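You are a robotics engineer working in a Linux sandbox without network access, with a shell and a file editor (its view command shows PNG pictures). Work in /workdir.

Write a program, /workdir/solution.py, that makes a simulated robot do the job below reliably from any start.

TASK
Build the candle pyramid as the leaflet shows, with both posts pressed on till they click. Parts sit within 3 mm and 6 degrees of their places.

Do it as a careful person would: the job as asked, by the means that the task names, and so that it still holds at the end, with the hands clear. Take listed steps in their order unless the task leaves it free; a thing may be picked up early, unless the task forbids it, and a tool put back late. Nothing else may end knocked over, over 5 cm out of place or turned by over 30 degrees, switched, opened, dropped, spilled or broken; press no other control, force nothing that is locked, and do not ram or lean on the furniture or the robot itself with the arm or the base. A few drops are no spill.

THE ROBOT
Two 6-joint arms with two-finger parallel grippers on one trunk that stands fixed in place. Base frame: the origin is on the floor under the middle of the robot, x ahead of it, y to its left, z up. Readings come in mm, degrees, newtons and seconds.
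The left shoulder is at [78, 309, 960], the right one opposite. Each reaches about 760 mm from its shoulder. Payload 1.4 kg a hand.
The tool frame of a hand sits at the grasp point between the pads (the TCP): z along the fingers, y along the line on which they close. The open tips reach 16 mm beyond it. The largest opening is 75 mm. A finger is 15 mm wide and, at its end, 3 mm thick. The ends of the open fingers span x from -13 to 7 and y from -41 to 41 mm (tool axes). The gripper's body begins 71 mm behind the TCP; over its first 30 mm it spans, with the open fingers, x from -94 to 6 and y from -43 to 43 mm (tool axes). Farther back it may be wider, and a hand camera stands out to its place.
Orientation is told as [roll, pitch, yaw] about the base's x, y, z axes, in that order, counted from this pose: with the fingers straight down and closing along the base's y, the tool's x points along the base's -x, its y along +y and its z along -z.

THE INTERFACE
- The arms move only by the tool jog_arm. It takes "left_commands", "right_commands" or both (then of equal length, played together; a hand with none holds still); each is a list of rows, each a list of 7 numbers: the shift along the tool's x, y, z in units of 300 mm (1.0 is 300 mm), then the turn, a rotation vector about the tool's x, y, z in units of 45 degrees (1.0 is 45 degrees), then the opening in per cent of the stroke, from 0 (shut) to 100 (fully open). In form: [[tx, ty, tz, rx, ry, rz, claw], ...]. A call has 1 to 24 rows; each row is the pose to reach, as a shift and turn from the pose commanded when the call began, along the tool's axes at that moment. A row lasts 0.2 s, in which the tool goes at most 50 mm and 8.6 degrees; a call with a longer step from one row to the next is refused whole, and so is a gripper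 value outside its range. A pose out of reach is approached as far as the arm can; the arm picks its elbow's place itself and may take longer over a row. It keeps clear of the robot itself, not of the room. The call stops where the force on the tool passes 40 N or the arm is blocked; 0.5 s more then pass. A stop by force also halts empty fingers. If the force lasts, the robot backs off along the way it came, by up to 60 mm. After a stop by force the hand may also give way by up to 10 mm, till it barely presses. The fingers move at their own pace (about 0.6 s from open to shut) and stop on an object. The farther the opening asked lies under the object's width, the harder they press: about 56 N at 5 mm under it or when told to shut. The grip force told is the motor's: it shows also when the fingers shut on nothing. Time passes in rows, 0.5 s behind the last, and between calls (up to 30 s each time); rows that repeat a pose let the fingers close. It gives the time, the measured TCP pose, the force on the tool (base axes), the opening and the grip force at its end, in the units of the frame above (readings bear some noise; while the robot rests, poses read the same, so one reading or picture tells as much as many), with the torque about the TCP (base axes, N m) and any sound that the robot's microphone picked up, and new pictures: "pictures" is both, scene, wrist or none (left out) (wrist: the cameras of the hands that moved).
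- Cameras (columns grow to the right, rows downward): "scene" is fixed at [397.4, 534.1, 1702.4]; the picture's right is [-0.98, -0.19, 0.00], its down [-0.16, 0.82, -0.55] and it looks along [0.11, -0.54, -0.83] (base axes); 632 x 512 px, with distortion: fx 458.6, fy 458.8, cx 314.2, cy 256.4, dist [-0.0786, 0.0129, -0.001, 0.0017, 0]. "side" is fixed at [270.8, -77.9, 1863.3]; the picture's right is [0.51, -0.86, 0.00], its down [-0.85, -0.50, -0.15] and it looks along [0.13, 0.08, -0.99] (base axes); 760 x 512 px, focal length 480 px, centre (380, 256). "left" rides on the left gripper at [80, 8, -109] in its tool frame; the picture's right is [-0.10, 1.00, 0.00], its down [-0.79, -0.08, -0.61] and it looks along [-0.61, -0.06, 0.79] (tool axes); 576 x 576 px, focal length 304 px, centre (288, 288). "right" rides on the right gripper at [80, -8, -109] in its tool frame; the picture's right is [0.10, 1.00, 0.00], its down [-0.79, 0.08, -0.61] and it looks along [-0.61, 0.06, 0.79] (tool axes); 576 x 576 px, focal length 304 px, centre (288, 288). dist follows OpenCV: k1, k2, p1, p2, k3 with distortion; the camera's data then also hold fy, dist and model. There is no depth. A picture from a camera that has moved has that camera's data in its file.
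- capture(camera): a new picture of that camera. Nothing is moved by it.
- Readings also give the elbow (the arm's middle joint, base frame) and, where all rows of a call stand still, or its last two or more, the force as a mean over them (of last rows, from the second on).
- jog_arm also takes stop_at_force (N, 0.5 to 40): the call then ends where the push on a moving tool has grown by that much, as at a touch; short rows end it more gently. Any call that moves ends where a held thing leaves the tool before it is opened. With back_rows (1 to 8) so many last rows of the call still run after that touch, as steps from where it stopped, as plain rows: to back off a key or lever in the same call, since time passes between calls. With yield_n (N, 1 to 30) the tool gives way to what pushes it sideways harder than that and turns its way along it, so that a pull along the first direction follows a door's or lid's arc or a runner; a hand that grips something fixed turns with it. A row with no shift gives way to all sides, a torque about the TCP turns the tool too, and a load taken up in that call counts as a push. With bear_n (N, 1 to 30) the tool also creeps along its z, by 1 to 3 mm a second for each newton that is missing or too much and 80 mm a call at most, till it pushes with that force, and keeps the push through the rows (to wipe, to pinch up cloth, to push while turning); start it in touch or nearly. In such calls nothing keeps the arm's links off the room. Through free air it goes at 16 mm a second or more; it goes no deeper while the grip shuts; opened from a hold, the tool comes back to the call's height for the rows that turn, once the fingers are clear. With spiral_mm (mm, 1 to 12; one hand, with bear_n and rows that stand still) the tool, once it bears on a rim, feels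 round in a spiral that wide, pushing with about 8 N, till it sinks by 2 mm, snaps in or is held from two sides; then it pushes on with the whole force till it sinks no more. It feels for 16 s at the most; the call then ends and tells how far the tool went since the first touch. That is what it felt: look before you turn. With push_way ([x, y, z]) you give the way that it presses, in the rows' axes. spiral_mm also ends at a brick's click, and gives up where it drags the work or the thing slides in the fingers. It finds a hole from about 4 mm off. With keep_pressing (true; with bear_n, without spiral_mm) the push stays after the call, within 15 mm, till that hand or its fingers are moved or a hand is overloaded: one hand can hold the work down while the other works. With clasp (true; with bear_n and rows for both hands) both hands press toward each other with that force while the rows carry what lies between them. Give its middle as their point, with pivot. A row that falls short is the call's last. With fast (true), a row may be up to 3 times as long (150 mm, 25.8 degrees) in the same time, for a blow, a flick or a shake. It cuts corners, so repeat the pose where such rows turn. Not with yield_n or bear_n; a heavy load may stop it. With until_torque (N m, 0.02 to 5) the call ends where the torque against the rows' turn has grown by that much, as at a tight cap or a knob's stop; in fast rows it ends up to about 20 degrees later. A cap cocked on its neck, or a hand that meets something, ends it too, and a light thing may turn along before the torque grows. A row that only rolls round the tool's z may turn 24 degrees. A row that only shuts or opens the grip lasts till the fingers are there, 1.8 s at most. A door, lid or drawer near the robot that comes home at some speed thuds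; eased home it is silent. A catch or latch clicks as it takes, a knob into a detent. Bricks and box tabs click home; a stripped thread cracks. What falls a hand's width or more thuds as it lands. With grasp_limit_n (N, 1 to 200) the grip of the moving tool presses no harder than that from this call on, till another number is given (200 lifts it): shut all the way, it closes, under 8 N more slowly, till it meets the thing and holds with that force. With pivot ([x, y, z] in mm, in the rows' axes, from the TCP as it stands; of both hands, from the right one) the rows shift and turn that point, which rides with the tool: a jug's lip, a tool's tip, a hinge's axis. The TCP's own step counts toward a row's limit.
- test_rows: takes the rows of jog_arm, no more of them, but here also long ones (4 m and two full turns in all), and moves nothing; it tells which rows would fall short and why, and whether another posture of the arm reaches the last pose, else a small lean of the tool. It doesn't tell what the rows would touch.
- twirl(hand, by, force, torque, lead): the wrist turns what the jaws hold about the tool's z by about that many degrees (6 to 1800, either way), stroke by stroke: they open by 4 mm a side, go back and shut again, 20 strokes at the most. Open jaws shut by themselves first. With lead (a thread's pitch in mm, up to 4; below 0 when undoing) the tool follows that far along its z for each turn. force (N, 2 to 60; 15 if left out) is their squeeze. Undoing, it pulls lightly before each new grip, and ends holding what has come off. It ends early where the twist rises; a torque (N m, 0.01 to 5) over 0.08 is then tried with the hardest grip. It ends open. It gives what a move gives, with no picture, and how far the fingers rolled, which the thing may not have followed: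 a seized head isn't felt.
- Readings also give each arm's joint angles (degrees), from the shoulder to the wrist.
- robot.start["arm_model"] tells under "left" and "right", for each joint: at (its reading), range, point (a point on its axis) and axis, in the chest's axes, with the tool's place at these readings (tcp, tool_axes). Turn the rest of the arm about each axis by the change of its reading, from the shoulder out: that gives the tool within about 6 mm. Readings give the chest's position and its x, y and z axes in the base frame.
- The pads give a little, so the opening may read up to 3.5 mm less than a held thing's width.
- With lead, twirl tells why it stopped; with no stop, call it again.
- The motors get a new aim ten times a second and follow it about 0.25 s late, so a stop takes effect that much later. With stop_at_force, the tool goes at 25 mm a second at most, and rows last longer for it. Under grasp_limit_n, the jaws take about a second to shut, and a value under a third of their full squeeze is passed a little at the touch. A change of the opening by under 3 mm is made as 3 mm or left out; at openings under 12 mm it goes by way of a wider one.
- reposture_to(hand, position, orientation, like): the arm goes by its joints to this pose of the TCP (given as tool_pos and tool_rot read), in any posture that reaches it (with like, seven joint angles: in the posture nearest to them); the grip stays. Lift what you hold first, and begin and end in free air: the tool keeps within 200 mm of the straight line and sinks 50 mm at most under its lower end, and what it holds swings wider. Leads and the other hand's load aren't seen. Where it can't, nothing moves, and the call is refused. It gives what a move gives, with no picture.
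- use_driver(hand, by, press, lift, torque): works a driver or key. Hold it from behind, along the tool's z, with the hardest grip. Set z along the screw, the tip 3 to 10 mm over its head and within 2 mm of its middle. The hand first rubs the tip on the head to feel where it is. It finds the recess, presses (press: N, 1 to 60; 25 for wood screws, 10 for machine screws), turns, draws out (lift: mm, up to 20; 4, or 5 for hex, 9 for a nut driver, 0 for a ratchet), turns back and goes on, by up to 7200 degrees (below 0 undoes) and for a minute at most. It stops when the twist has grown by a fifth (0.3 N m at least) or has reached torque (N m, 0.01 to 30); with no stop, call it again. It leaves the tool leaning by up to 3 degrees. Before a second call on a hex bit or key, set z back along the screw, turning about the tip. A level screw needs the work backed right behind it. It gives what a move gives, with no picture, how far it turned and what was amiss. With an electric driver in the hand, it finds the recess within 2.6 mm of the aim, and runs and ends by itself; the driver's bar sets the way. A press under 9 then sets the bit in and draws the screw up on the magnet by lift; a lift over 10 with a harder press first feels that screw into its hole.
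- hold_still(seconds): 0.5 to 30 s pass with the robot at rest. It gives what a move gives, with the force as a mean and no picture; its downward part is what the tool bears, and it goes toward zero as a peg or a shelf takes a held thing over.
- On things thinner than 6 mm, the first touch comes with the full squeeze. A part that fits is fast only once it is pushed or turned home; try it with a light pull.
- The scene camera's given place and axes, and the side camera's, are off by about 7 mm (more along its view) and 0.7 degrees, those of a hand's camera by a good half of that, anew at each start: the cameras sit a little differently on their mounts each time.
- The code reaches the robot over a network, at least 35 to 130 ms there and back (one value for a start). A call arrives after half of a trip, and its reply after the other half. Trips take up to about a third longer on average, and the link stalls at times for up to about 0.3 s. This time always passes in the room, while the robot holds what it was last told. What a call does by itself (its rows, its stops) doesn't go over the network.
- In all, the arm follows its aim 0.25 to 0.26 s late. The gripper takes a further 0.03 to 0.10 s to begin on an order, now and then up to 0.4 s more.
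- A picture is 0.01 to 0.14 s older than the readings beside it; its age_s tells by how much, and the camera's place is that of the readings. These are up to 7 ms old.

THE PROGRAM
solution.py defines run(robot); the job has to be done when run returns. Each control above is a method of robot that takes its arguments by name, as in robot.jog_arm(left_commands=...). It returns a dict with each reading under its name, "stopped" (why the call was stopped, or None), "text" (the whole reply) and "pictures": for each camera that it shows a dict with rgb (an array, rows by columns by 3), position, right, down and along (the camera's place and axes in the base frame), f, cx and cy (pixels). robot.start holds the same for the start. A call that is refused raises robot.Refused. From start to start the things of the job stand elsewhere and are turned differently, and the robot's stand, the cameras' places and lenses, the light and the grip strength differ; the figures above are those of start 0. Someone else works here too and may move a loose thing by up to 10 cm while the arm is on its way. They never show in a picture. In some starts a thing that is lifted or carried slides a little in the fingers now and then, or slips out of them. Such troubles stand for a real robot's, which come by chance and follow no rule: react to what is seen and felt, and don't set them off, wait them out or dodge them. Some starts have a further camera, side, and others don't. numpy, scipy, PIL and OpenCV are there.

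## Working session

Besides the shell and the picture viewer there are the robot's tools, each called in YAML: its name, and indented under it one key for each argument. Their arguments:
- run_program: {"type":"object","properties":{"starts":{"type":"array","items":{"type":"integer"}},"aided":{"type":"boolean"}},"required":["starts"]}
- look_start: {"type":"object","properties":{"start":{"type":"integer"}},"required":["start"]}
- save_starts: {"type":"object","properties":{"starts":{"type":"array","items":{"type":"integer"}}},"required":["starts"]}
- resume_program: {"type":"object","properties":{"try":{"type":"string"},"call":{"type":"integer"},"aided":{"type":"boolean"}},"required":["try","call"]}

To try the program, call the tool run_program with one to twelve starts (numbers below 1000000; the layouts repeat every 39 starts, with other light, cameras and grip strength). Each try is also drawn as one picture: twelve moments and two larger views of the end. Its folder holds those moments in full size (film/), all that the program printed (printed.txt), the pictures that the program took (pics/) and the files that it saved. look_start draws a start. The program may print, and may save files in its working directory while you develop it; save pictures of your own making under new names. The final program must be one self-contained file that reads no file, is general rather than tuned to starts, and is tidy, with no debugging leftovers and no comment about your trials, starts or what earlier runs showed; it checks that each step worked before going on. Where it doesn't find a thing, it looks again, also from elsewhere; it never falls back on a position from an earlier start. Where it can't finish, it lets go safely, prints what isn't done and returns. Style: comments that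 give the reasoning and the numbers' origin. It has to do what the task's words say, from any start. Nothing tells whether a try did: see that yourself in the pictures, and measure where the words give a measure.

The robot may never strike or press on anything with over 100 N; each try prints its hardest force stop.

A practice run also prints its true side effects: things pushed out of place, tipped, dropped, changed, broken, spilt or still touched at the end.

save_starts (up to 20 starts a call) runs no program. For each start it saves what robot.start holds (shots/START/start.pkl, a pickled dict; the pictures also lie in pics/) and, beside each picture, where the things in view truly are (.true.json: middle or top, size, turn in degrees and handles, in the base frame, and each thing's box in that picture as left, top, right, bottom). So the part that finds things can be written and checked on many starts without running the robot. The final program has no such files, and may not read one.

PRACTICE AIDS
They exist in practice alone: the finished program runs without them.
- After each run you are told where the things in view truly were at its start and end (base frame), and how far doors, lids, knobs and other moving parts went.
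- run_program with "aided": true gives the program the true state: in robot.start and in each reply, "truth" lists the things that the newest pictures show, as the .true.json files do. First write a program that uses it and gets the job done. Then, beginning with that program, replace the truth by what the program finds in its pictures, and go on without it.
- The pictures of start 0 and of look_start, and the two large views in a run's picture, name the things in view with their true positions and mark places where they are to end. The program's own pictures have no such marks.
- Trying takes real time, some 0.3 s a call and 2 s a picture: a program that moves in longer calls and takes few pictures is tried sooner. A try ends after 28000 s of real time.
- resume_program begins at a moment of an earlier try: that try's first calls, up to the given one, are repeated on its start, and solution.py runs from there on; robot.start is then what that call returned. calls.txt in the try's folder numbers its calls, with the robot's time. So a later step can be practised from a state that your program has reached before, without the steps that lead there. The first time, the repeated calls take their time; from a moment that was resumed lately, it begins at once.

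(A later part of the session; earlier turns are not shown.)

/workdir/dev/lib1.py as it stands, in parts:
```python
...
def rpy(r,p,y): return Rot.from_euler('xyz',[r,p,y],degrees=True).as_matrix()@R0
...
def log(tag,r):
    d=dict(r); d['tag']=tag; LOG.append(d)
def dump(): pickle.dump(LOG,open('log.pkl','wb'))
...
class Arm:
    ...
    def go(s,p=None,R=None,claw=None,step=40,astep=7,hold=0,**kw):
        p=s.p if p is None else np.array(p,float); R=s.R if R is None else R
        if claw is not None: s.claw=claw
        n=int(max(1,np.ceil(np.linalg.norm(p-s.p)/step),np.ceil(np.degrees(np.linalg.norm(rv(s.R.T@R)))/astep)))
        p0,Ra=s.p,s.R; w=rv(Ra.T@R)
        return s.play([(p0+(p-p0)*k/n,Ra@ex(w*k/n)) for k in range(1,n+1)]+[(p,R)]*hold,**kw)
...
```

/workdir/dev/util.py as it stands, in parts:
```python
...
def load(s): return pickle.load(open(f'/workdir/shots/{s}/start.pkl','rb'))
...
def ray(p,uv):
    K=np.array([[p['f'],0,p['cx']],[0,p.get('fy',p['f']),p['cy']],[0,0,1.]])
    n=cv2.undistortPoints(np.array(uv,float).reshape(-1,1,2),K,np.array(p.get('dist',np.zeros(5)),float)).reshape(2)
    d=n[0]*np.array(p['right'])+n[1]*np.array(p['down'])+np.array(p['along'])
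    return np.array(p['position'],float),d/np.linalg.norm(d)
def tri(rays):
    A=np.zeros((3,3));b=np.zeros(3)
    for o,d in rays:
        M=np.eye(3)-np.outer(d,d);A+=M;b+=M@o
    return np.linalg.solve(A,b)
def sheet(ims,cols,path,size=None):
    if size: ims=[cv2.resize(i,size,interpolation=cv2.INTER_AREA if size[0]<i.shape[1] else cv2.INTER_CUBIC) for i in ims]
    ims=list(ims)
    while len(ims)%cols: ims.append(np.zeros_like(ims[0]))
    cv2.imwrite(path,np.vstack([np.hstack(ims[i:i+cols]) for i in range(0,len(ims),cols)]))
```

```bash
cd /workdir; cat dev/lib1.py > solution.py; cat >> solution.py <<'E'
def run(robot):
    L,R=Arm(robot,'left'),Arm(robot,'right')
    log('start',robot.start)
    W=dict(pictures='wrist',hold=3)
    def g(A,p,r,tag,**k): A.go(p,rpy(*r),tag=tag,**{**W,**k})
    R.go([250,-330,1000],rpy(0,-10,0))
    L.go([330,100,960],rpy(0,-10,-30))
    g(L,[400,-40,900],(0,-10,-30),'base hi')
    g(L,[400,-50,840],(0,-10,-30),'base mid')
    g(L,[400,-50,805],(0,-10,-30),'base lo')
    g(L,[400,-50,805],(0,-10,-30),'base lo shut',claw=0,hold=5)
    g(L,[410,-70,810],(0,-35,-45),'base tilt',claw=100)
    g(L,[385,-50,800],(0,-45,-45),'base tilt')
    g(L,[385,20,800],(0,-35,-20),'base peg')
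    g(L,[350,60,800],(0,-20,0),'base ring')
    g(L,[230,50,800],(0,0,0),'cup')
    g(L,[230,50,790],(0,-25,-45),'cup')
    L.go([250,100,900],rpy(0,0,0))
    L.go([250,360,900],rpy(0,0,0))
    g(L,[240,369,800],(0,0,0),'cup115')
    g(L,[240,369,800],(0,0,80),'cup115')
    g(L,[240,369,800],(0,0,-80),'cup115')
    g(L,[310,290,850],(0,-25,0),'candle')
    g(L,[430,232,850],(0,0,0),'fan')
    g(L,[450,232,850],(0,-25,0),'fan')
    g(L,[440,232,830],(0,-25,-80),'fan')
    L.go([330,232,950],rpy(0,0,0))
    L.go([250,400,1000],rpy(0,-10,0))
    g(R,[280,-250,820],(0,0,0),'tt')
    g(R,[280,-250,820],(0,-25,40),'tt')
    g(R,[290,-400,825],(0,-25,0),'singer')
    g(R,[290,-400,825],(0,0,0),'singer')
    R.go([300,-300,860],rpy(0,0,0))
    g(R,[350,-300,830],(0,-10,0),'bar')
    R.go([340,-300,960],rpy(0,0,0))
    g(R,[370,-300,850],(0,0,80),'bar',claw=50)
    R.go([340,-300,900],rpy(0,-20,0),claw=100)
    g(R,[410,-300,850],(0,-50,0),'post low')
    g(R,[420,-300,940],(0,-50,0),'post hi')
    g(R,[440,-375,950],(0,-50,0),'spindle hi')
    g(R,[420,-375,860],(0,-55,0),'spindle lo')
    R.go([340,-375,970],rpy(0,-30,0))
    g(R,[470,-375,970],(0,-20,0),'spindle top')
    R.go([300,-330,1000],rpy(0,-10,0))
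    dump()
E
```

```text
(no output)
```

run_program:
  starts: [13]
  aided: true

```text
start 13: the program ran to its end; ended at 80 s after 40 calls; force stops 0; side effects: none; picture: runs/006_start13/film.png
truly, at the start (base frame, mm): pyramid base middle [374.0, -43.0, 761.0], turned -92.0 degrees; brass candle cup middle [233.0, 369.0, 755.0], turned -168.0 degrees; pyramid candle middle [297.0, 311.0, 786.0], turned -85.0 degrees; brass candle cup middle [251.0, 245.0, 762.0], turned -147.0 degrees; pyramid candle middle [301.0, 252.0, 786.0], turned -85.0 degrees; brass candle cup middle [388.0, 111.0, 762.0], turned 177.0 degrees; pyramid candle middle [306.0, 192.0, 786.0], turned -85.0 degrees; brass candle cup middle [213.0, 50.0, 753.0], turned -95.0 degrees; pyramid candle middle [311.0, 132.0, 786.0], turned -85.0 degrees; turntable middle [257.0, -251.0, 769.0], turned -86.0 degrees; carol singer middle [231.0, -346.0, 775.0], turned -86.0 degrees; carol singer middle [266.0, -400.0, 775.0], turned -25.0 degrees; carol singer middle [324.0, -398.0, 775.0], turned -140.0 degrees; cross bar middle [364.0, -303.0, 758.0], turned -86.0 degrees; spindle middle [464.0, -378.0, 839.0], turned -86.0 degrees; fan wheel middle [428.0, 232.0, 768.0], turned -85.0 degrees
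truly, at the end (base frame, mm): pyramid base middle [374.0, -43.0, 761.0], turned -92.0 degrees; brass candle cup middle [233.0, 369.0, 755.0], turned -168.0 degrees; pyramid candle middle [297.0, 311.0, 786.0], turned -85.0 degrees; brass candle cup middle [251.0, 245.0, 762.0], turned -147.0 degrees; pyramid candle middle [301.0, 252.0, 786.0], turned -85.0 degrees; brass candle cup middle [388.0, 111.0, 762.0], turned 177.0 degrees; pyramid candle middle [306.0, 192.0, 786.0], turned -85.0 degrees; brass candle cup middle [213.0, 50.0, 753.0], turned -95.0 degrees; pyramid candle middle [311.0, 132.0, 786.0], turned -85.0 degrees; turntable middle [257.0, -251.0, 769.0], turned -86.0 degrees; carol singer middle [231.0, -346.0, 775.0], turned -86.0 degrees; carol singer middle [266.0, -400.0, 775.0], turned -25.0 degrees; carol singer middle [324.0, -398.0, 775.0], turned -140.0 degrees; cross bar middle [364.0, -303.0, 758.0], turned -86.0 degrees; spindle middle [464.0, -378.0, 839.0], turned -86.0 degrees; fan wheel middle [428.0, 232.0, 768.0], turned -85.0 degrees
4.8 205.1  -2.4] dq [-28.2  -0.4   1.   -6.3   8.7  24.5] F [-4.7, -3.4, -0.5] w 74.9
 t=46.3 l cmd [330. 232. 950.] [0. 0. 0.] dp [ 38.  119.8 -12.9] dq [-25.5  10.5  -9.9   4.3   1.9  24.2] F [-0.9, 1.1, -3.9] w 74.9
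 t=47.9 l cmd [ 250.  400. 1000.] [ -0. -10.  -0.] dp [-48.1 -10.8  15.9] dq [-5.  -8.3  2.2  7.3 11.1 47.6] F [0.6, -0.7, 3.2] w 74.9
tt t=50.0 r cmd [ 280. -250.  820.] [0. 0. 0.] dp [ 4.7 -0.2  3.8] dq [-0.3 -0.2 -1.   0.7 -0.3 -0.9] F [0.5, -1.2, 2.4] w 74.9
tt t=52.6 r cmd [ 280. -250.  820.] [  0. -25.  40.] dp [ 0.1 -0.2 -0.2] dq [ 0.2  0.8 -0.8  0.8  0.3  0.5] F [5.0, 2.3, -0.8] w 74.9
singer t=55.0 r cmd [ 290. -400.  825.] [  0. -25.   0.] dp [-5.1  5.1 -2.9] dq [ 0.4 -0.3  1.   0.3 -0.2 -0.6] F [-4.9, 3.3, 0.6] w 74.9
singer t=57.0 r cmd [ 290. -400.  825.] [0. 0. 0.] dp [-1.8 -0.2  0. ] dq [-0.4 -0.7  0.8 -0.5 -0.6 -0.6] F [-6.6, 1.0, 0.1] w 74.9
 t=58.2 r cmd [ 300. -300.  860.] [0. 0. 0.] dp [-4.6 -1.9 -8.3] dq [-0.4  0.6  1.6 -1.6 -0.5 -2.5] F [0.4, 0.2, -2.8] w 74.9
bar t=59.8 r cmd [ 350. -300.  830.] [  0. -10.   0.] dp [-4.5  0.4  1.9] dq [ 0.  -0.6  0.4  0.7 -0.4 -0.6] F [-2.7, -0.7, 1.4] w 74.9
 t=61.3 r cmd [ 340. -300.  960.] [0. 0. 0.] dp [ 3.4 -0.3 -9.7] dq [-0.2  0.3  1.7 -2.6 -0.4 -0.6] F [-1.8, 0.3, -1.9] w 74.9
bar t=64.9 r cmd [ 370. -300.  850.] [ 0.  0. 80.] dp [3.5 0.3 7.3] dq [-0.3 -0.6 -1.2  1.  -0.4  0.9] F [0.5, -0.8, 2.8] w 38.0
 t=67.9 r cmd [ 340. -300.  900.] [  0. -20.  -0.] dp [ 0.1  2.2 -1. ] dq [ 0.3  1.  -0.9  1.  -1.  -2.7] F [5.2, 1.4, 2.6] w 74.9
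post low t=70.0 r cmd [ 410. -300.  850.] [  0. -50.   0.] dp [2.9 2.8 4.9] dq [ 0.3 -0.5 -1.1  1.5 -0.4 -0.7] F [0.6, 0.4, 3.3] w 74.9
post hi t=71.8 r cmd [ 420. -300.  940.] [  0. -50.   0.] dp [-2.4  2.6 -8.8] dq [ 0.3  0.8  1.1 -0.9 -0.4 -0.5] F [-0.8, 0.4, -3.0] w 74.9
spindle hi t=73.4 r cmd [ 440. -375.  950.] [  0. -50.   0.] dp [-3.2  1.3 -1.8] dq [ 0.2 -0.9  1.4 -1.   0.7  0.7] F [-5.3, 2.6, -3.0] w 74.9
spindle lo t=75.2 r cmd [ 420. -375.  860.] [  0. -55.   0.] dp [3.1 1.  4.4] dq [ 0.5 -0.5 -0.9  1.2  0.7  0.7] F [1.1, 1.3, 4.4] w 74.9
 t=76.6 r cmd [ 340. -375.  970.] [  0. -30.   0.] dp [17.5  0.8 -3. ] dq [ 0.4  0.4  1.8 -6.2 -1.1  0.9] F [1.2, 1.7, -3.4] w 74.9
spindle top t=78.6 r cmd [ 470. -375.  970.] [  0. -20.   0.] dp [-1.1 -0.5  0.3] dq [-0.2 -0.9  1.4 -1.1 -0.5 -0.7] F [-8.8, 1.4, -3.5] w 74.9
 t=80.2 r cmd [ 300. -330. 1000.] [  0. -10.   0.] dp [ 9.5 -2.7  0.2] dq [-0.7  0.7 -0.7 -1.6 -0.8 -1.2] F [2.0, -2.6, 2.4] w 74.9
```

```bash
cd /workdir; sed -n 1,24p runs/006_start13/printed.txt | sed 's/w 7.*//'; cd dev; python3 - <<'E'
from util import *
L=pickle.load(open('../runs/006_start13/log.pkl','rb'))
P=[(i,r['tag'],r['pictures'][r['hand']]['rgb']) for i,r in enumerate(L) if i and r.get('pictures')]
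print([(a,b) for a,b,c in P])
sheet([np.ascontiguousarray(p[2][::-1,::-1,::-1]) for p in P[:9]],3,'../v/a.png')
sheet([np.ascontiguousarray(p[2][::-1,::-1,::-1]) for p in P[9:18]],3,'../v/b.png')
sheet([np.ascontiguousarray(p[2][::-1,::-1,::-1]) for p in P[-11:]][:12],4,'../v/c.png',(500,500))
E
```

```text
 t=1.7 r cmd [ 250. -330. 1000.] [  0. -10.   0.] dp [-0.3  3.1  3. ] dq [ 1.   0.4 -1.   1.1  1.2  3.8] F [4.3, 0.0, 3.8] 
 t=3.3 l cmd [330. 100. 960.] [ -0. -10. -30.] dp [-1.   0.4 -4. ] dq [-0.6  1.7 -1.2  1.5 -0.7  2.2] F [6.0, -3.4, 2.3] 
base hi t=5.5 l cmd [400. -40. 900.] [  0. -10. -30.] dp [0.9 0.7 6.3] dq [-0.4 -0.9  0.3 -0.2 -0.8 -0.6] F [-9.2, 10.5, -3.5] 
base mid t=7.1 l cmd [400. -50. 840.] [  0. -10. -30.] dp [ 2.5 -0.4 10.2] dq [-0.4 -0.6 -1.2  1.1 -0.8 -0.7] F [2.8, -1.8, 2.6] 
base lo t=8.5 l cmd [400. -50. 805.] [  0. -10. -30.] dp [ 3.1 -1.7 11.6] dq [-0.4 -0.7 -1.3  1.2 -0.8 -0.6] F [1.2, 0.9, 2.2] 
base lo shut t=10.6 l cmd [400. -50. 805.] [  0. -10. -30.] dp [ 3.3 -1.3  9.3] dq [-0.4 -0.7 -0.9  0.7 -0.6 -0.5] F [-2.6, 4.1, 1.7] w 0.0
base tilt t=12.8 l cmd [410. -70. 810.] [  0. -35. -45.] dp [  0.7   6.4 -12.8] dq [-0.5  1.9 -0.9  1.2  0.4  0.6] F [5.9, -4.3, -2.1] 
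base tilt t=14.4 l cmd [385. -50. 800.] [  0. -45. -45.] dp [  0.8   3.5 -11.2] dq [-0.5  1.8 -1.   1.1 -0.1  0.4] F [4.3, -4.3, -4.4] 
base peg t=16.4 l cmd [385.  20. 800.] [ -0. -35. -20.] dp [-4.  -3.9 -8. ] dq [ 0.4  1.3 -0.1 -0.7 -0.9 -0.8] F [2.0, -2.4, -3.1] 
base ring t=18.4 l cmd [350.  60. 800.] [  0. -20.   0.] dp [ -7.7   4.1 -11.8] dq [ 0.4  1.2  1.1 -0.8  0.1 -0.7] F [-0.6, 0.7, -4.0] 
cup t=20.4 l cmd [230.  50. 800.] [0. 0. 0.] dp [ 4.7  0.5 -5.3] dq [-0.3  1.4 -0.9 -0.3  0.5 -1. ] F [4.3, -3.4, -2.3] 
cup t=22.4 l cmd [230.  50. 790.] [ -0. -25. -45.] dp [-2.   2.9 -2.6] dq [-1.7  3.4 -5.8  9.2 -0.7  9.3] F [3.6, -4.6, -2.6] 
 t=24.6 l cmd [250. 100. 900.] [0. 0. 0.] dp [ 4.1 -0.9 -2.1] dq [-1.3  2.8 -2.4  2.5 -0.7  4.9] F [-4.1, 2.5, -1.9] 
 t=26.6 l cmd [250. 360. 900.] [0. 0. 0.] dp [-31.4 -10.4  10.5] dq [ 0.1 -3.8  1.8  6.   2.3 11.6] F [3.1, 0.6, 0.5] 
cup115 t=28.4 l cmd [240. 369. 800.] [0. 0. 0.] dp [-43.   -3.9  15. ] dq [-2.2 -7.7  4.8  6.2  2.8  6.5] F [1.3, -2.3, 2.0] 
cup115 t=29.1 l cmd [240. 369. 800.] [ 0.  0. 80.] dp [-43.1  -2.8  14.9] dq [ 11.   -4.6   1.2   6.5   2.8 -58.9] F [1.1, -1.6, 2.2] 
cup115 t=32.1 l cmd [240. 369. 800.] [  0.   0. -80.] dp [-45.9  -1.4  12.3] dq [-5.1  0.4 -2.8  6.9  2.6 48. ] F [4.6, 1.2, -1.8] 
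candle t=35.7 l cmd [310. 290. 850.] [  0. -25.   0.] dp [-15.9  81.1  -0.2] dq [-13.6   6.6  -7.2  11.6  16.6  34.9] F [-2.2, 2.1, -0.9] 
fan t=37.7 l cmd [430. 232. 850.] [0. 0. 0.] dp [ -8.  197.6  -2.1] dq [-30.7   3.8  -5.7   5.    3.7  21.6] F [-9.2, -4.3, 0.3] 
fan t=39.7 l cmd [450. 232. 850.] [  0. -25.   0.] dp [-16.6 214.4 -11.5] dq [-28.9   7.6  -9.5  10.7  11.   21.1] F [7.0, 2.9, 0.0] 
fan t=43.3 l cmd [440. 232. 830.] [  0. -25. -80.] dp [-14.8 205.1  -2.4] dq [-28.2  -0.4   1.   -6.3   8.7  24.5] F [-4.7, -3.4, -0.5] 
 t=46.3 l cmd [330. 232. 950.] [0. 0. 0.] dp [ 38.  119.8 -12.9] dq [-25.5  10.5  -9.9   4.3   1.9  24.2] F [-0.9, 1.1, -3.9] 
 t=47.9 l cmd [ 250.  400. 1000.] [ -0. -10.  -0.] dp [-48.1 -10.8  15.9] dq [-5.  -8.3  2.2  7.3 11.1 47.6] F [0.6, -0.7, 3.2] 
tt t=50.0 r cmd [ 280. -250.  820.] [0. 0. 0.] dp [ 4.7 -0.2  3.8] dq [-0.3 -0.2 -1.   0.7 -0.3 -0.9] F [0.5, -1.2, 2.4] 
[(3, 'base hi'), (4, 'base mid'), (5, 'base lo'), (6, 'base lo shut'), (7, 'base tilt'), (8, 'base tilt'), (9, 'base peg'), (10, 'base ring'), (11, 'cup'), (12, 'cup'), (15, 'cup115'), (16, 'cup115'), (17, 'cup115'), (18, 'candle'), (19, 'fan'), (20, 'fan'), (21, 'fan'), (24, 'tt'), (25, 'tt'), (26, 'singer'), (27, 'singer'), (29, 'bar'), (31, 'bar'), (33, 'post low'), (34, 'post hi'), (35, 'spindle hi'), (36, 'spindle lo'), (38, 'spindle top')]
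```

View /workdir/v/a.png

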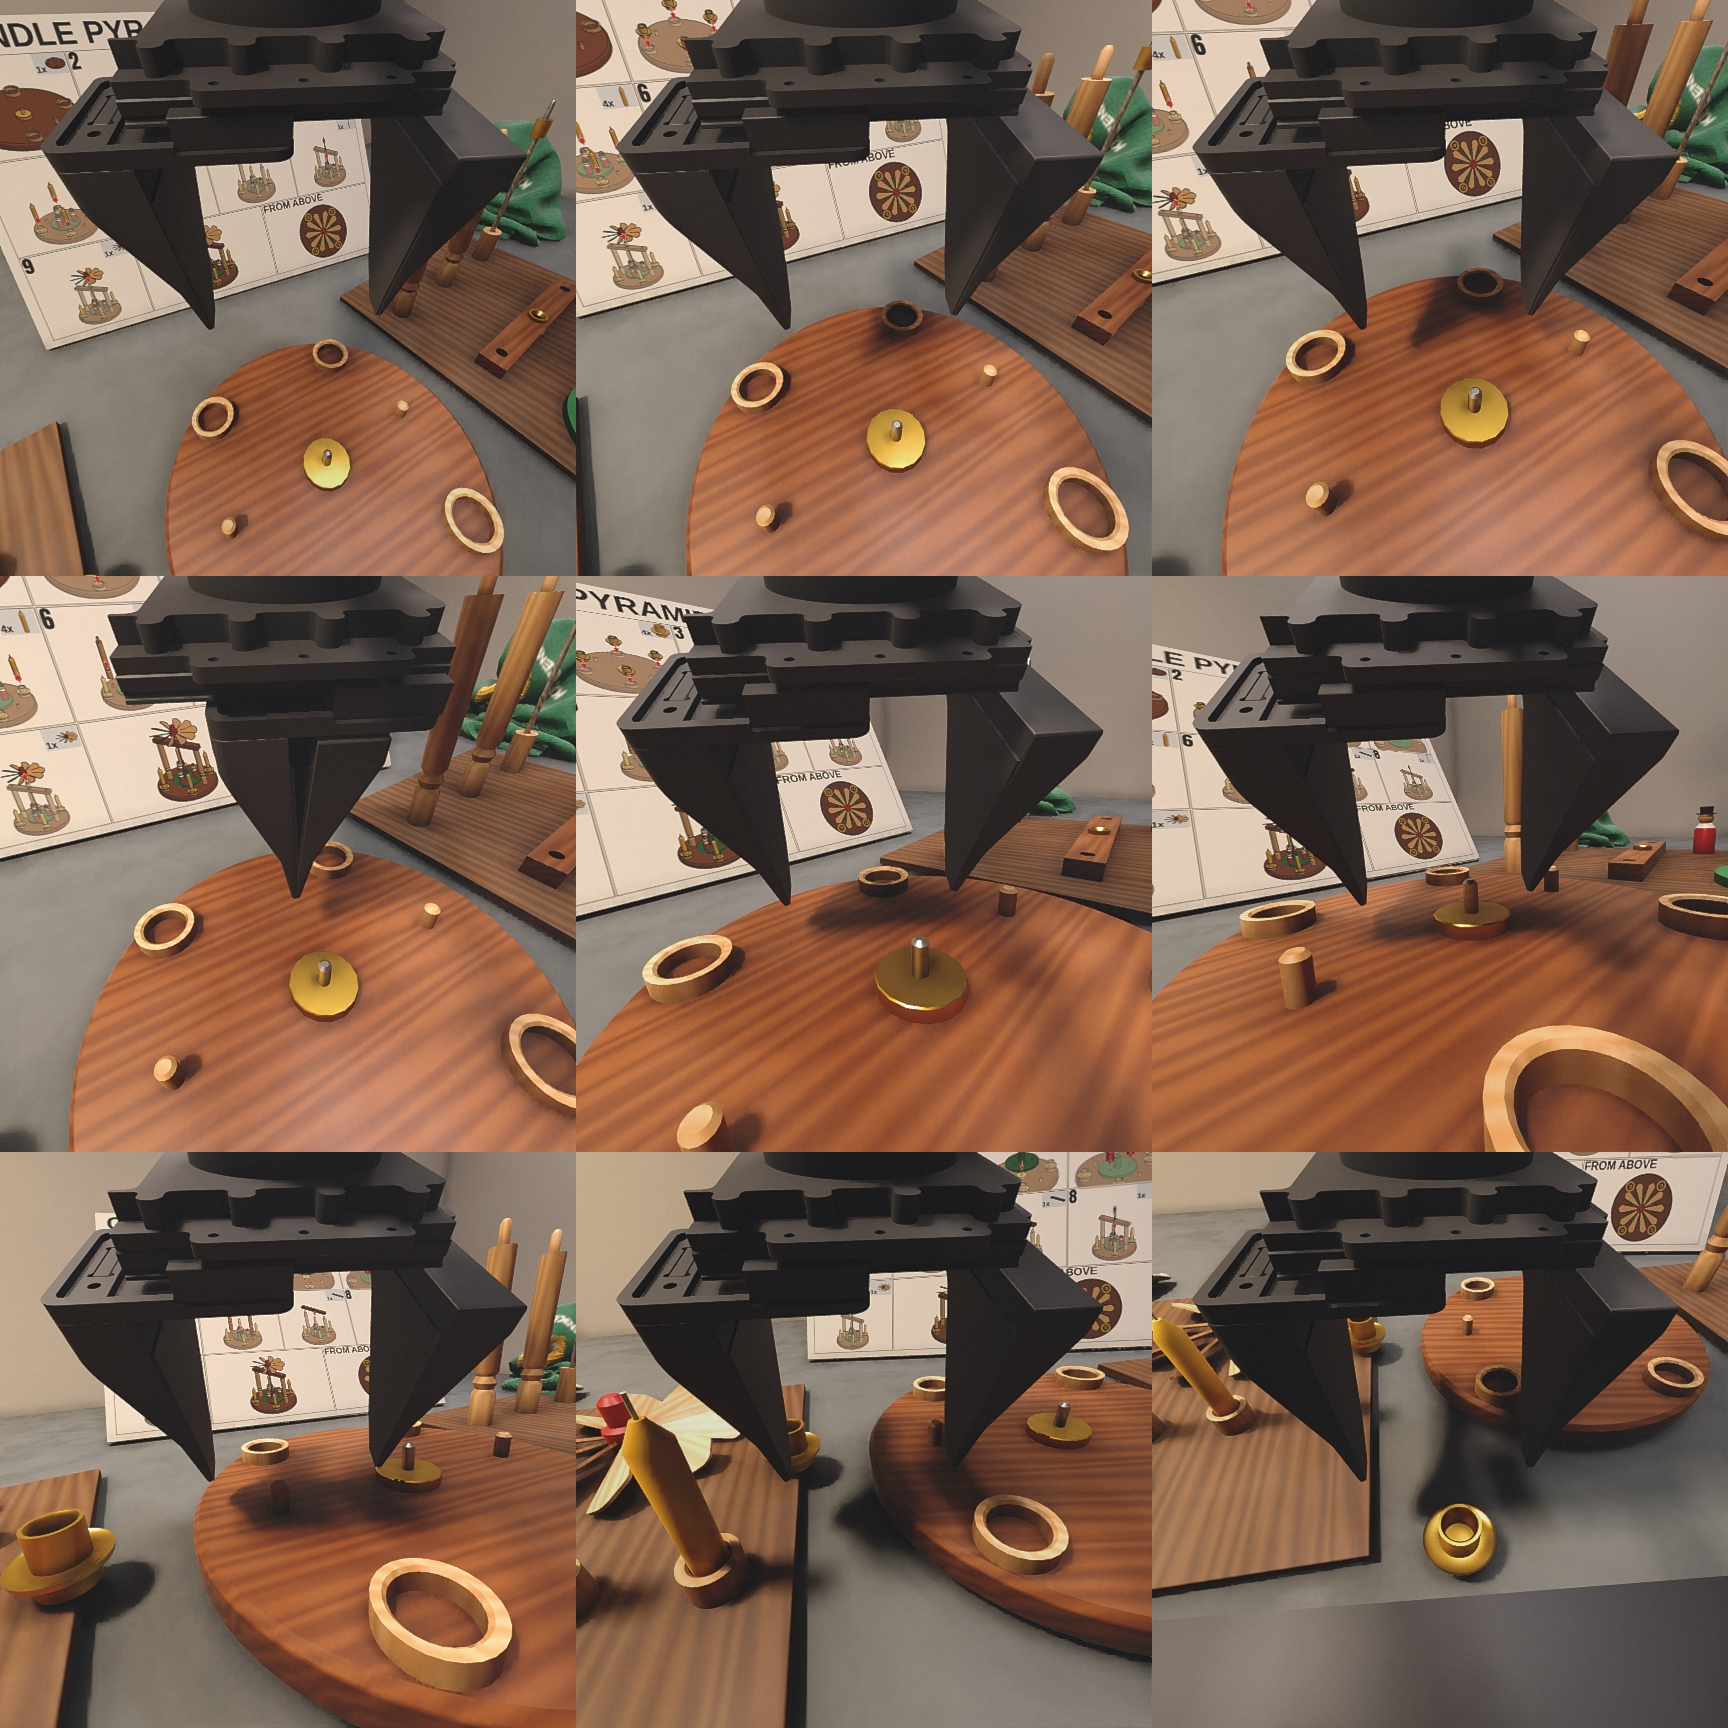

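```bash
cd /workdir/dev; python3 - <<'E'
from util import *
L=pickle.load(open('../runs/006_start13/log.pkl','rb'))
base=set(L[3].keys())
for i in (11,12,13,14,15,16,17,18):
    r=L[i]; print(i,r['tag'],r['left_tool_pos'],r['left_tool_rot'],[l for l in r['text'].split('\n') if l.split(':')[0] not in base], set(r)-base)
p=load(0)['pictures']
for n,a,b in [('plat front right',(480,155),(511,470)),('plat fl',(0,0),(0,0))][:1]:
    print(n,tri([ray(p['scene'],a),ray(p['side'],b)]).round())
def onz(p,uv,z):
    o,d=ray(p,uv);return (o+d*(z-o[2])/d[2]).round()
for z in (880,893,900): print(z,[onz(p['side'],uv,z) for uv in [(511,468),(158,251),(91,349)]],[onz(p['scene'],uv,z) for uv in [(480,155),(573,167)]])
E
```

```text
11 cup [234.7, 50.5, 794.7] [0.6, -0.2, -0.7] [] set()
12 cup [228.0, 52.9, 787.4] [-2.3, -18.1, -34.0] ["left hand out of reach, approached as far as the arm can: row 7 (row 7: the arm would meet the robot's body; short by 1.0 mm and 4.0 degrees)"] {'left hand out of reach, approached as far as the arm can'}
13  [254.1, 99.1, 897.9] [1.5, 2.5, 6.3] [] set()
14  [218.6, 349.6, 910.5] [2.1, 4.2, 11.5] [] set()
15 cup115 [197.0, 365.1, 815.0] [2.1, 3.8, 8.7] [] set()
16 cup115 [196.9, 366.2, 814.9] [2.2, 3.6, 10.1] ["left hand out of reach, approached as far as the arm can: row 1 (row 1: the arm would meet the robot's body; short by 0.0 mm and 4.0 degrees)"] {'left hand out of reach, approached as far as the arm can'}
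17 cup115 [194.1, 367.6, 812.3] [-0.9, 5.2, -27.0] [] set()
18 candle [294.1, 371.1, 849.8] [5.6, -21.6, 49.4] [] set()
plat front right [ 148. -446.  832.]
880 [array([ 172., -431.,  880.]), array([178., 403., 880.]), array([-56., 405., 880.])] [array([ 148., -389.,  880.]), array([ -89., -396.,  880.])]
893 [array([ 173., -426.,  893.]), array([179., 396., 893.]), array([-52., 399., 893.])] [array([ 152., -374.,  893.]), array([ -82., -382.,  893.])]
900 [array([ 174., -424.,  900.]), array([180., 393., 900.]), array([-49., 396., 900.])] [array([ 154., -366.,  900.]), array([ -77., -374.,  900.])]
```

View /workdir/v/c.png

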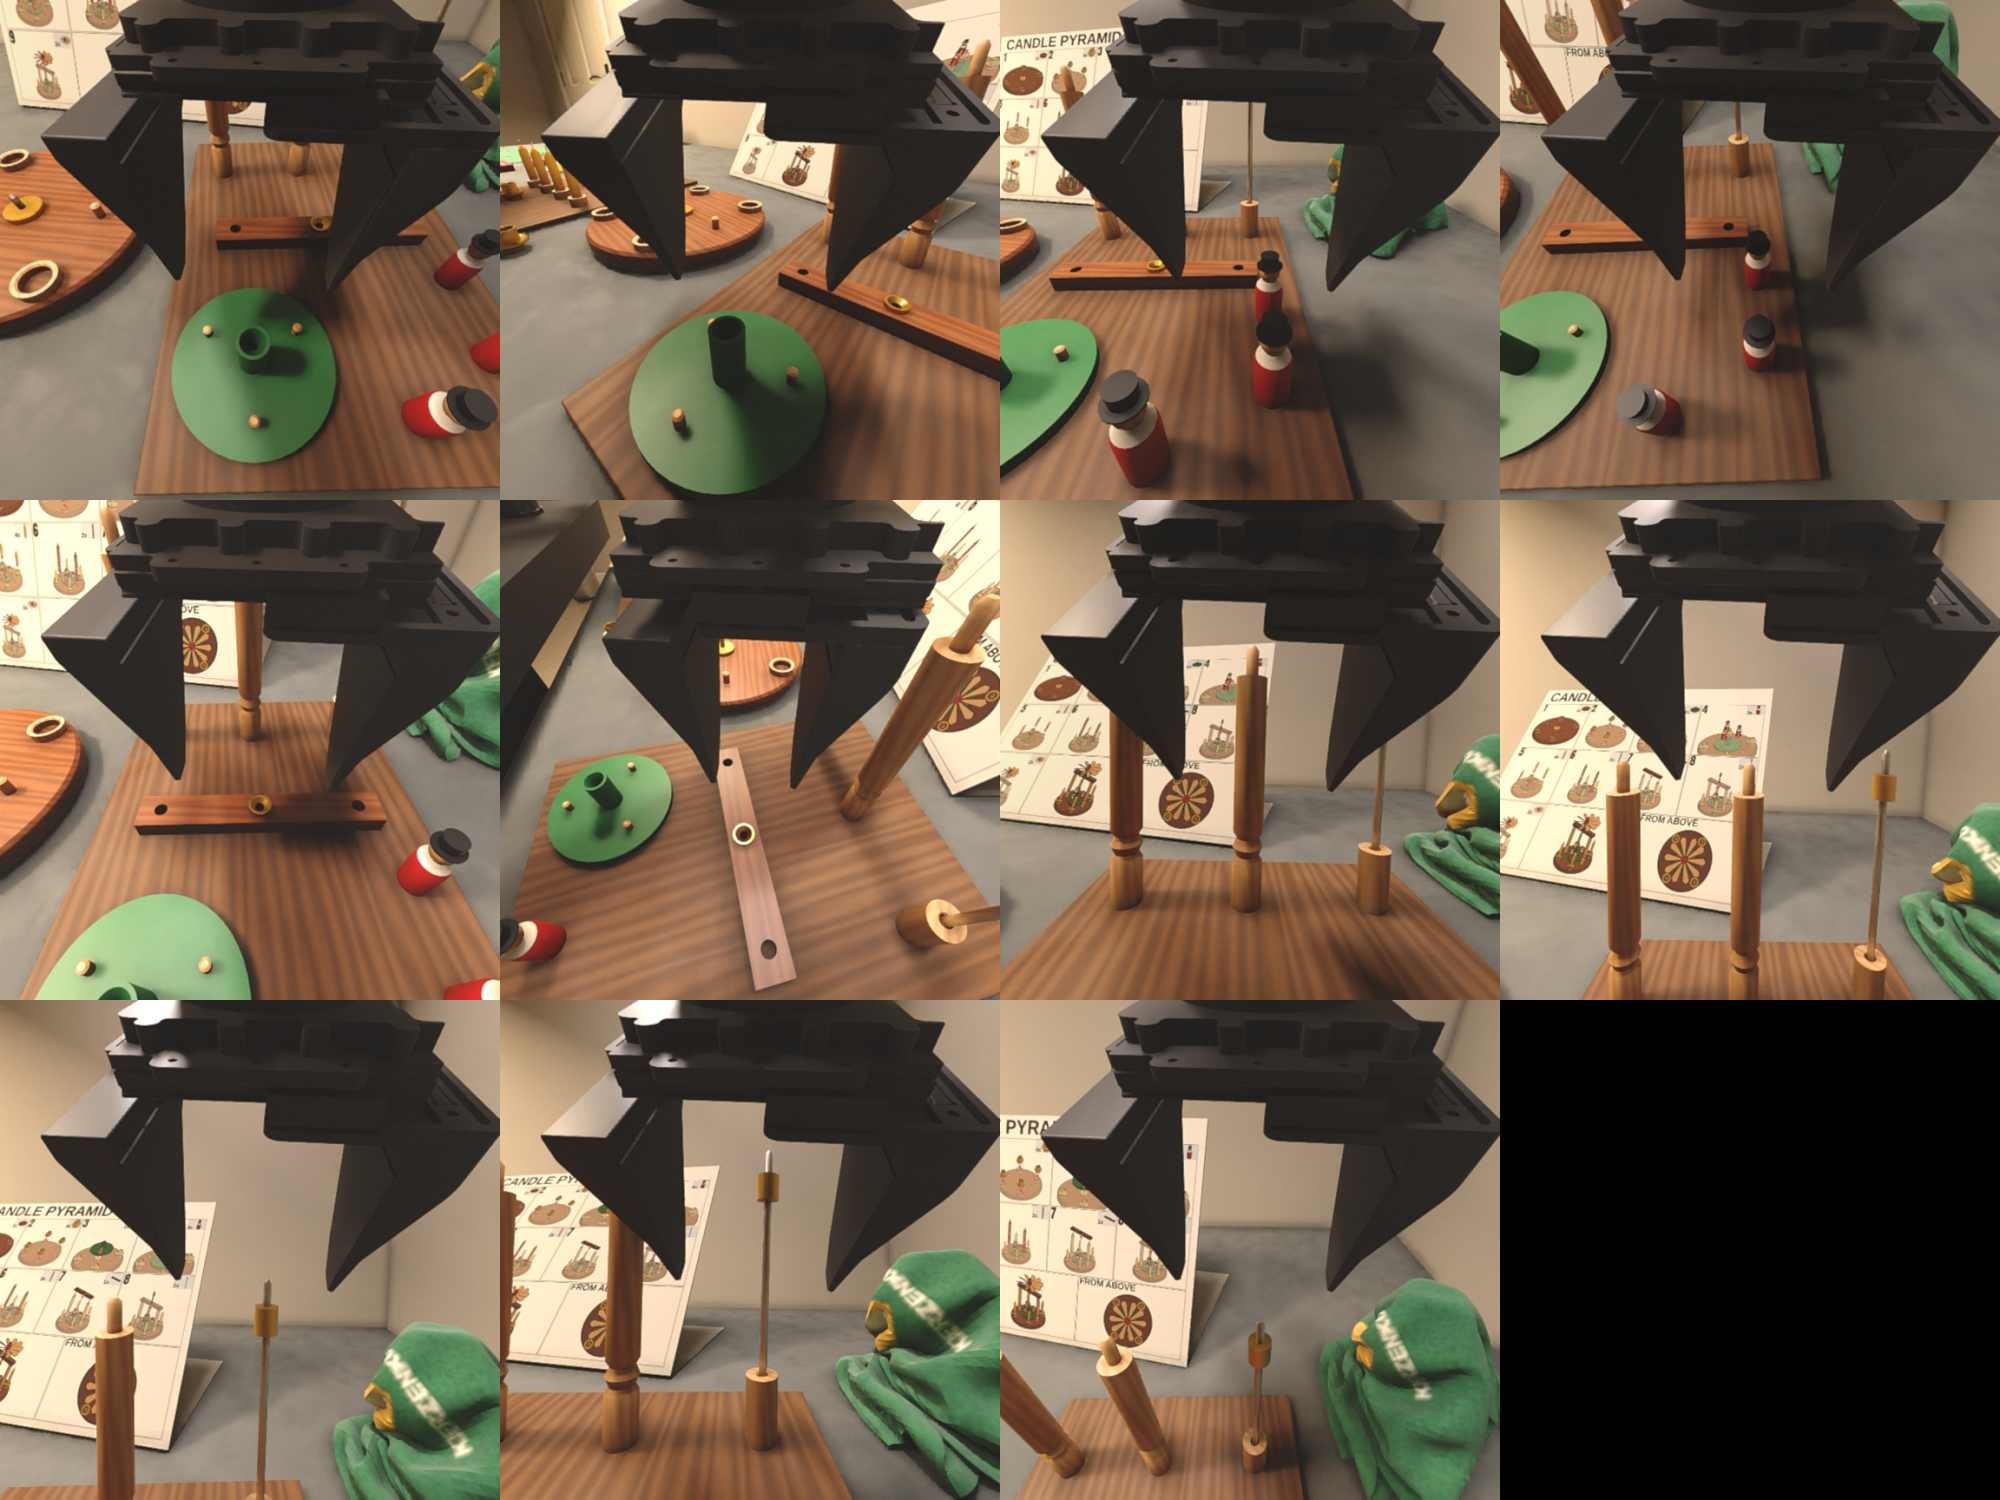

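```bash
cd /workdir
cd dev; python3 - <<'E'
from util import *
L=pickle.load(open('../runs/006_start13/log.pkl','rb'))
def crop(i,cx,cy,w,k=6):
    r=L[i];im=r['pictures'][r['hand']]['rgb'][::-1,::-1,::-1]
    return cv2.resize(cv2.getRectSubPix(np.ascontiguousarray(im),(w,w),(cx,cy)),(500,500),interpolation=cv2.INTER_CUBIC)
sheet([crop(9,58,405,130),crop(9,440,470,170),crop(7,345,405,120),crop(8,145,400,90),crop(10,100,345,240),crop(11,308,388,100),crop(26,155,490,150),crop(8,552,255,64),crop(24,292,400,100),crop(33,285,430,110),crop(36,305,215,90),crop(34,285,330,90)],4,'../v/a.png')
E
```

```text
(no output)
```

View /workdir/v/a.png

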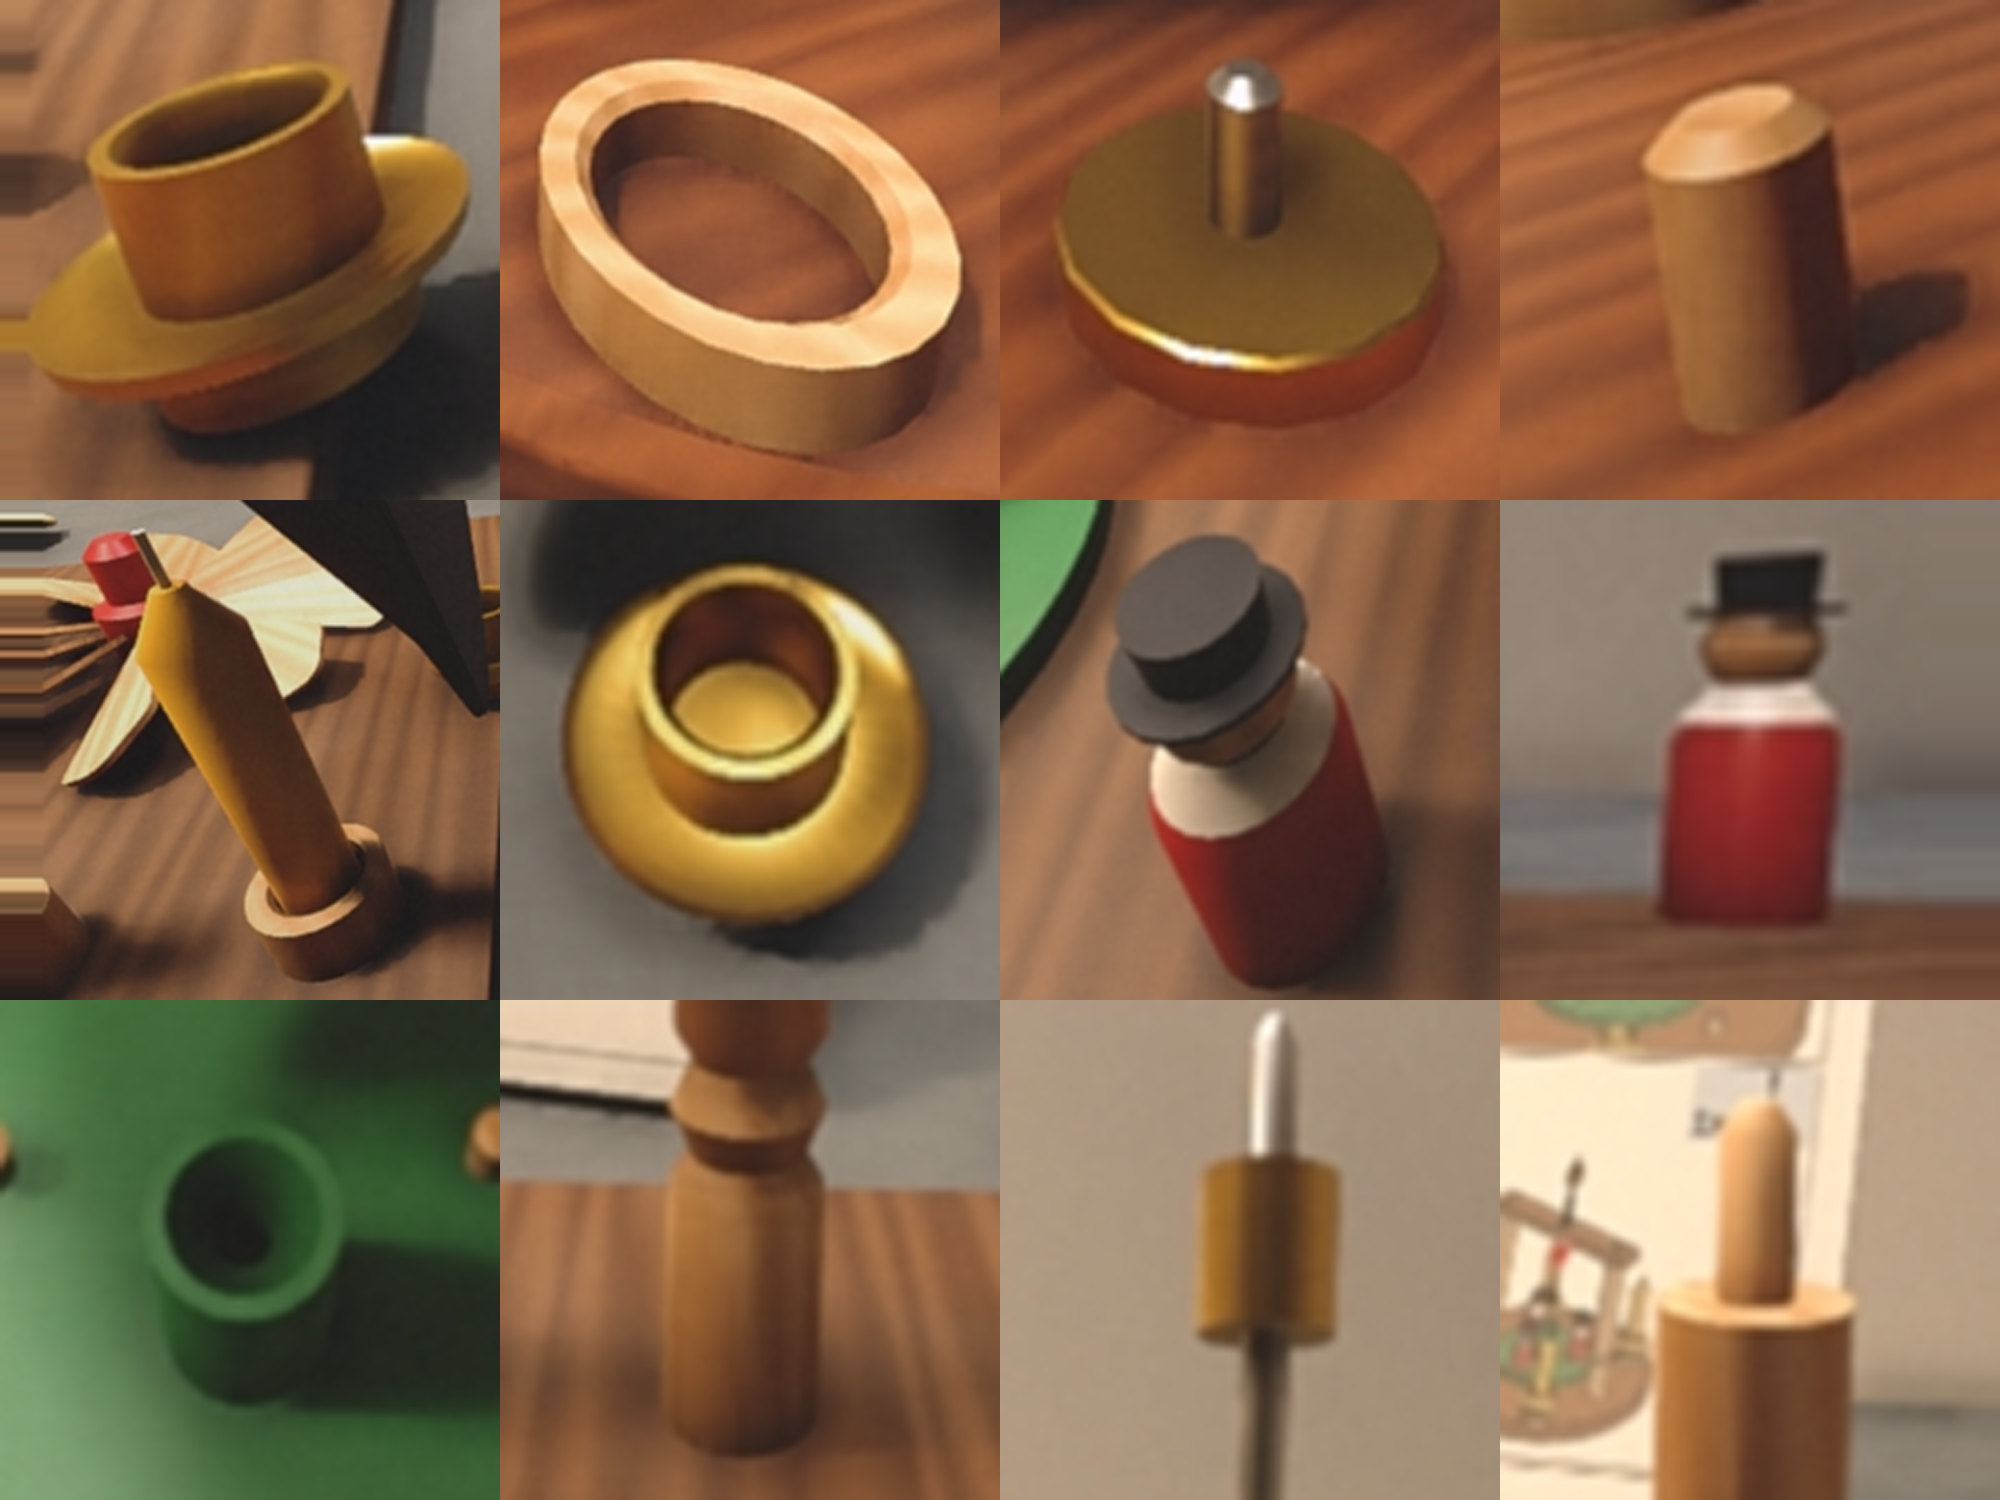

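```bash
cd /workdir/dev; python3 - <<'E'
from util import *
L=pickle.load(open('../runs/006_start13/log.pkl','rb'))
out=[]
for i in (5,6):
    im=L[i]['pictures']['left']['rgb'][::-1,::-1,::-1][:345]
    im=(255*np.clip(im/130.,0,1)**.8).astype(np.uint8)
    im=cv2.resize(im,None,fx=2.5,fy=2.5,interpolation=cv2.INTER_CUBIC)
    for x in range(0,576,50): cv2.line(im,(int(x*2.5),0),(int(x*2.5),12),(0,255,0),1); cv2.putText(im,str(x),(int(x*2.5),25),0,.5,(0,255,0))
    out.append(im)
sheet(out,1,'../v/a.png')
E
```

```text
(no output)
```

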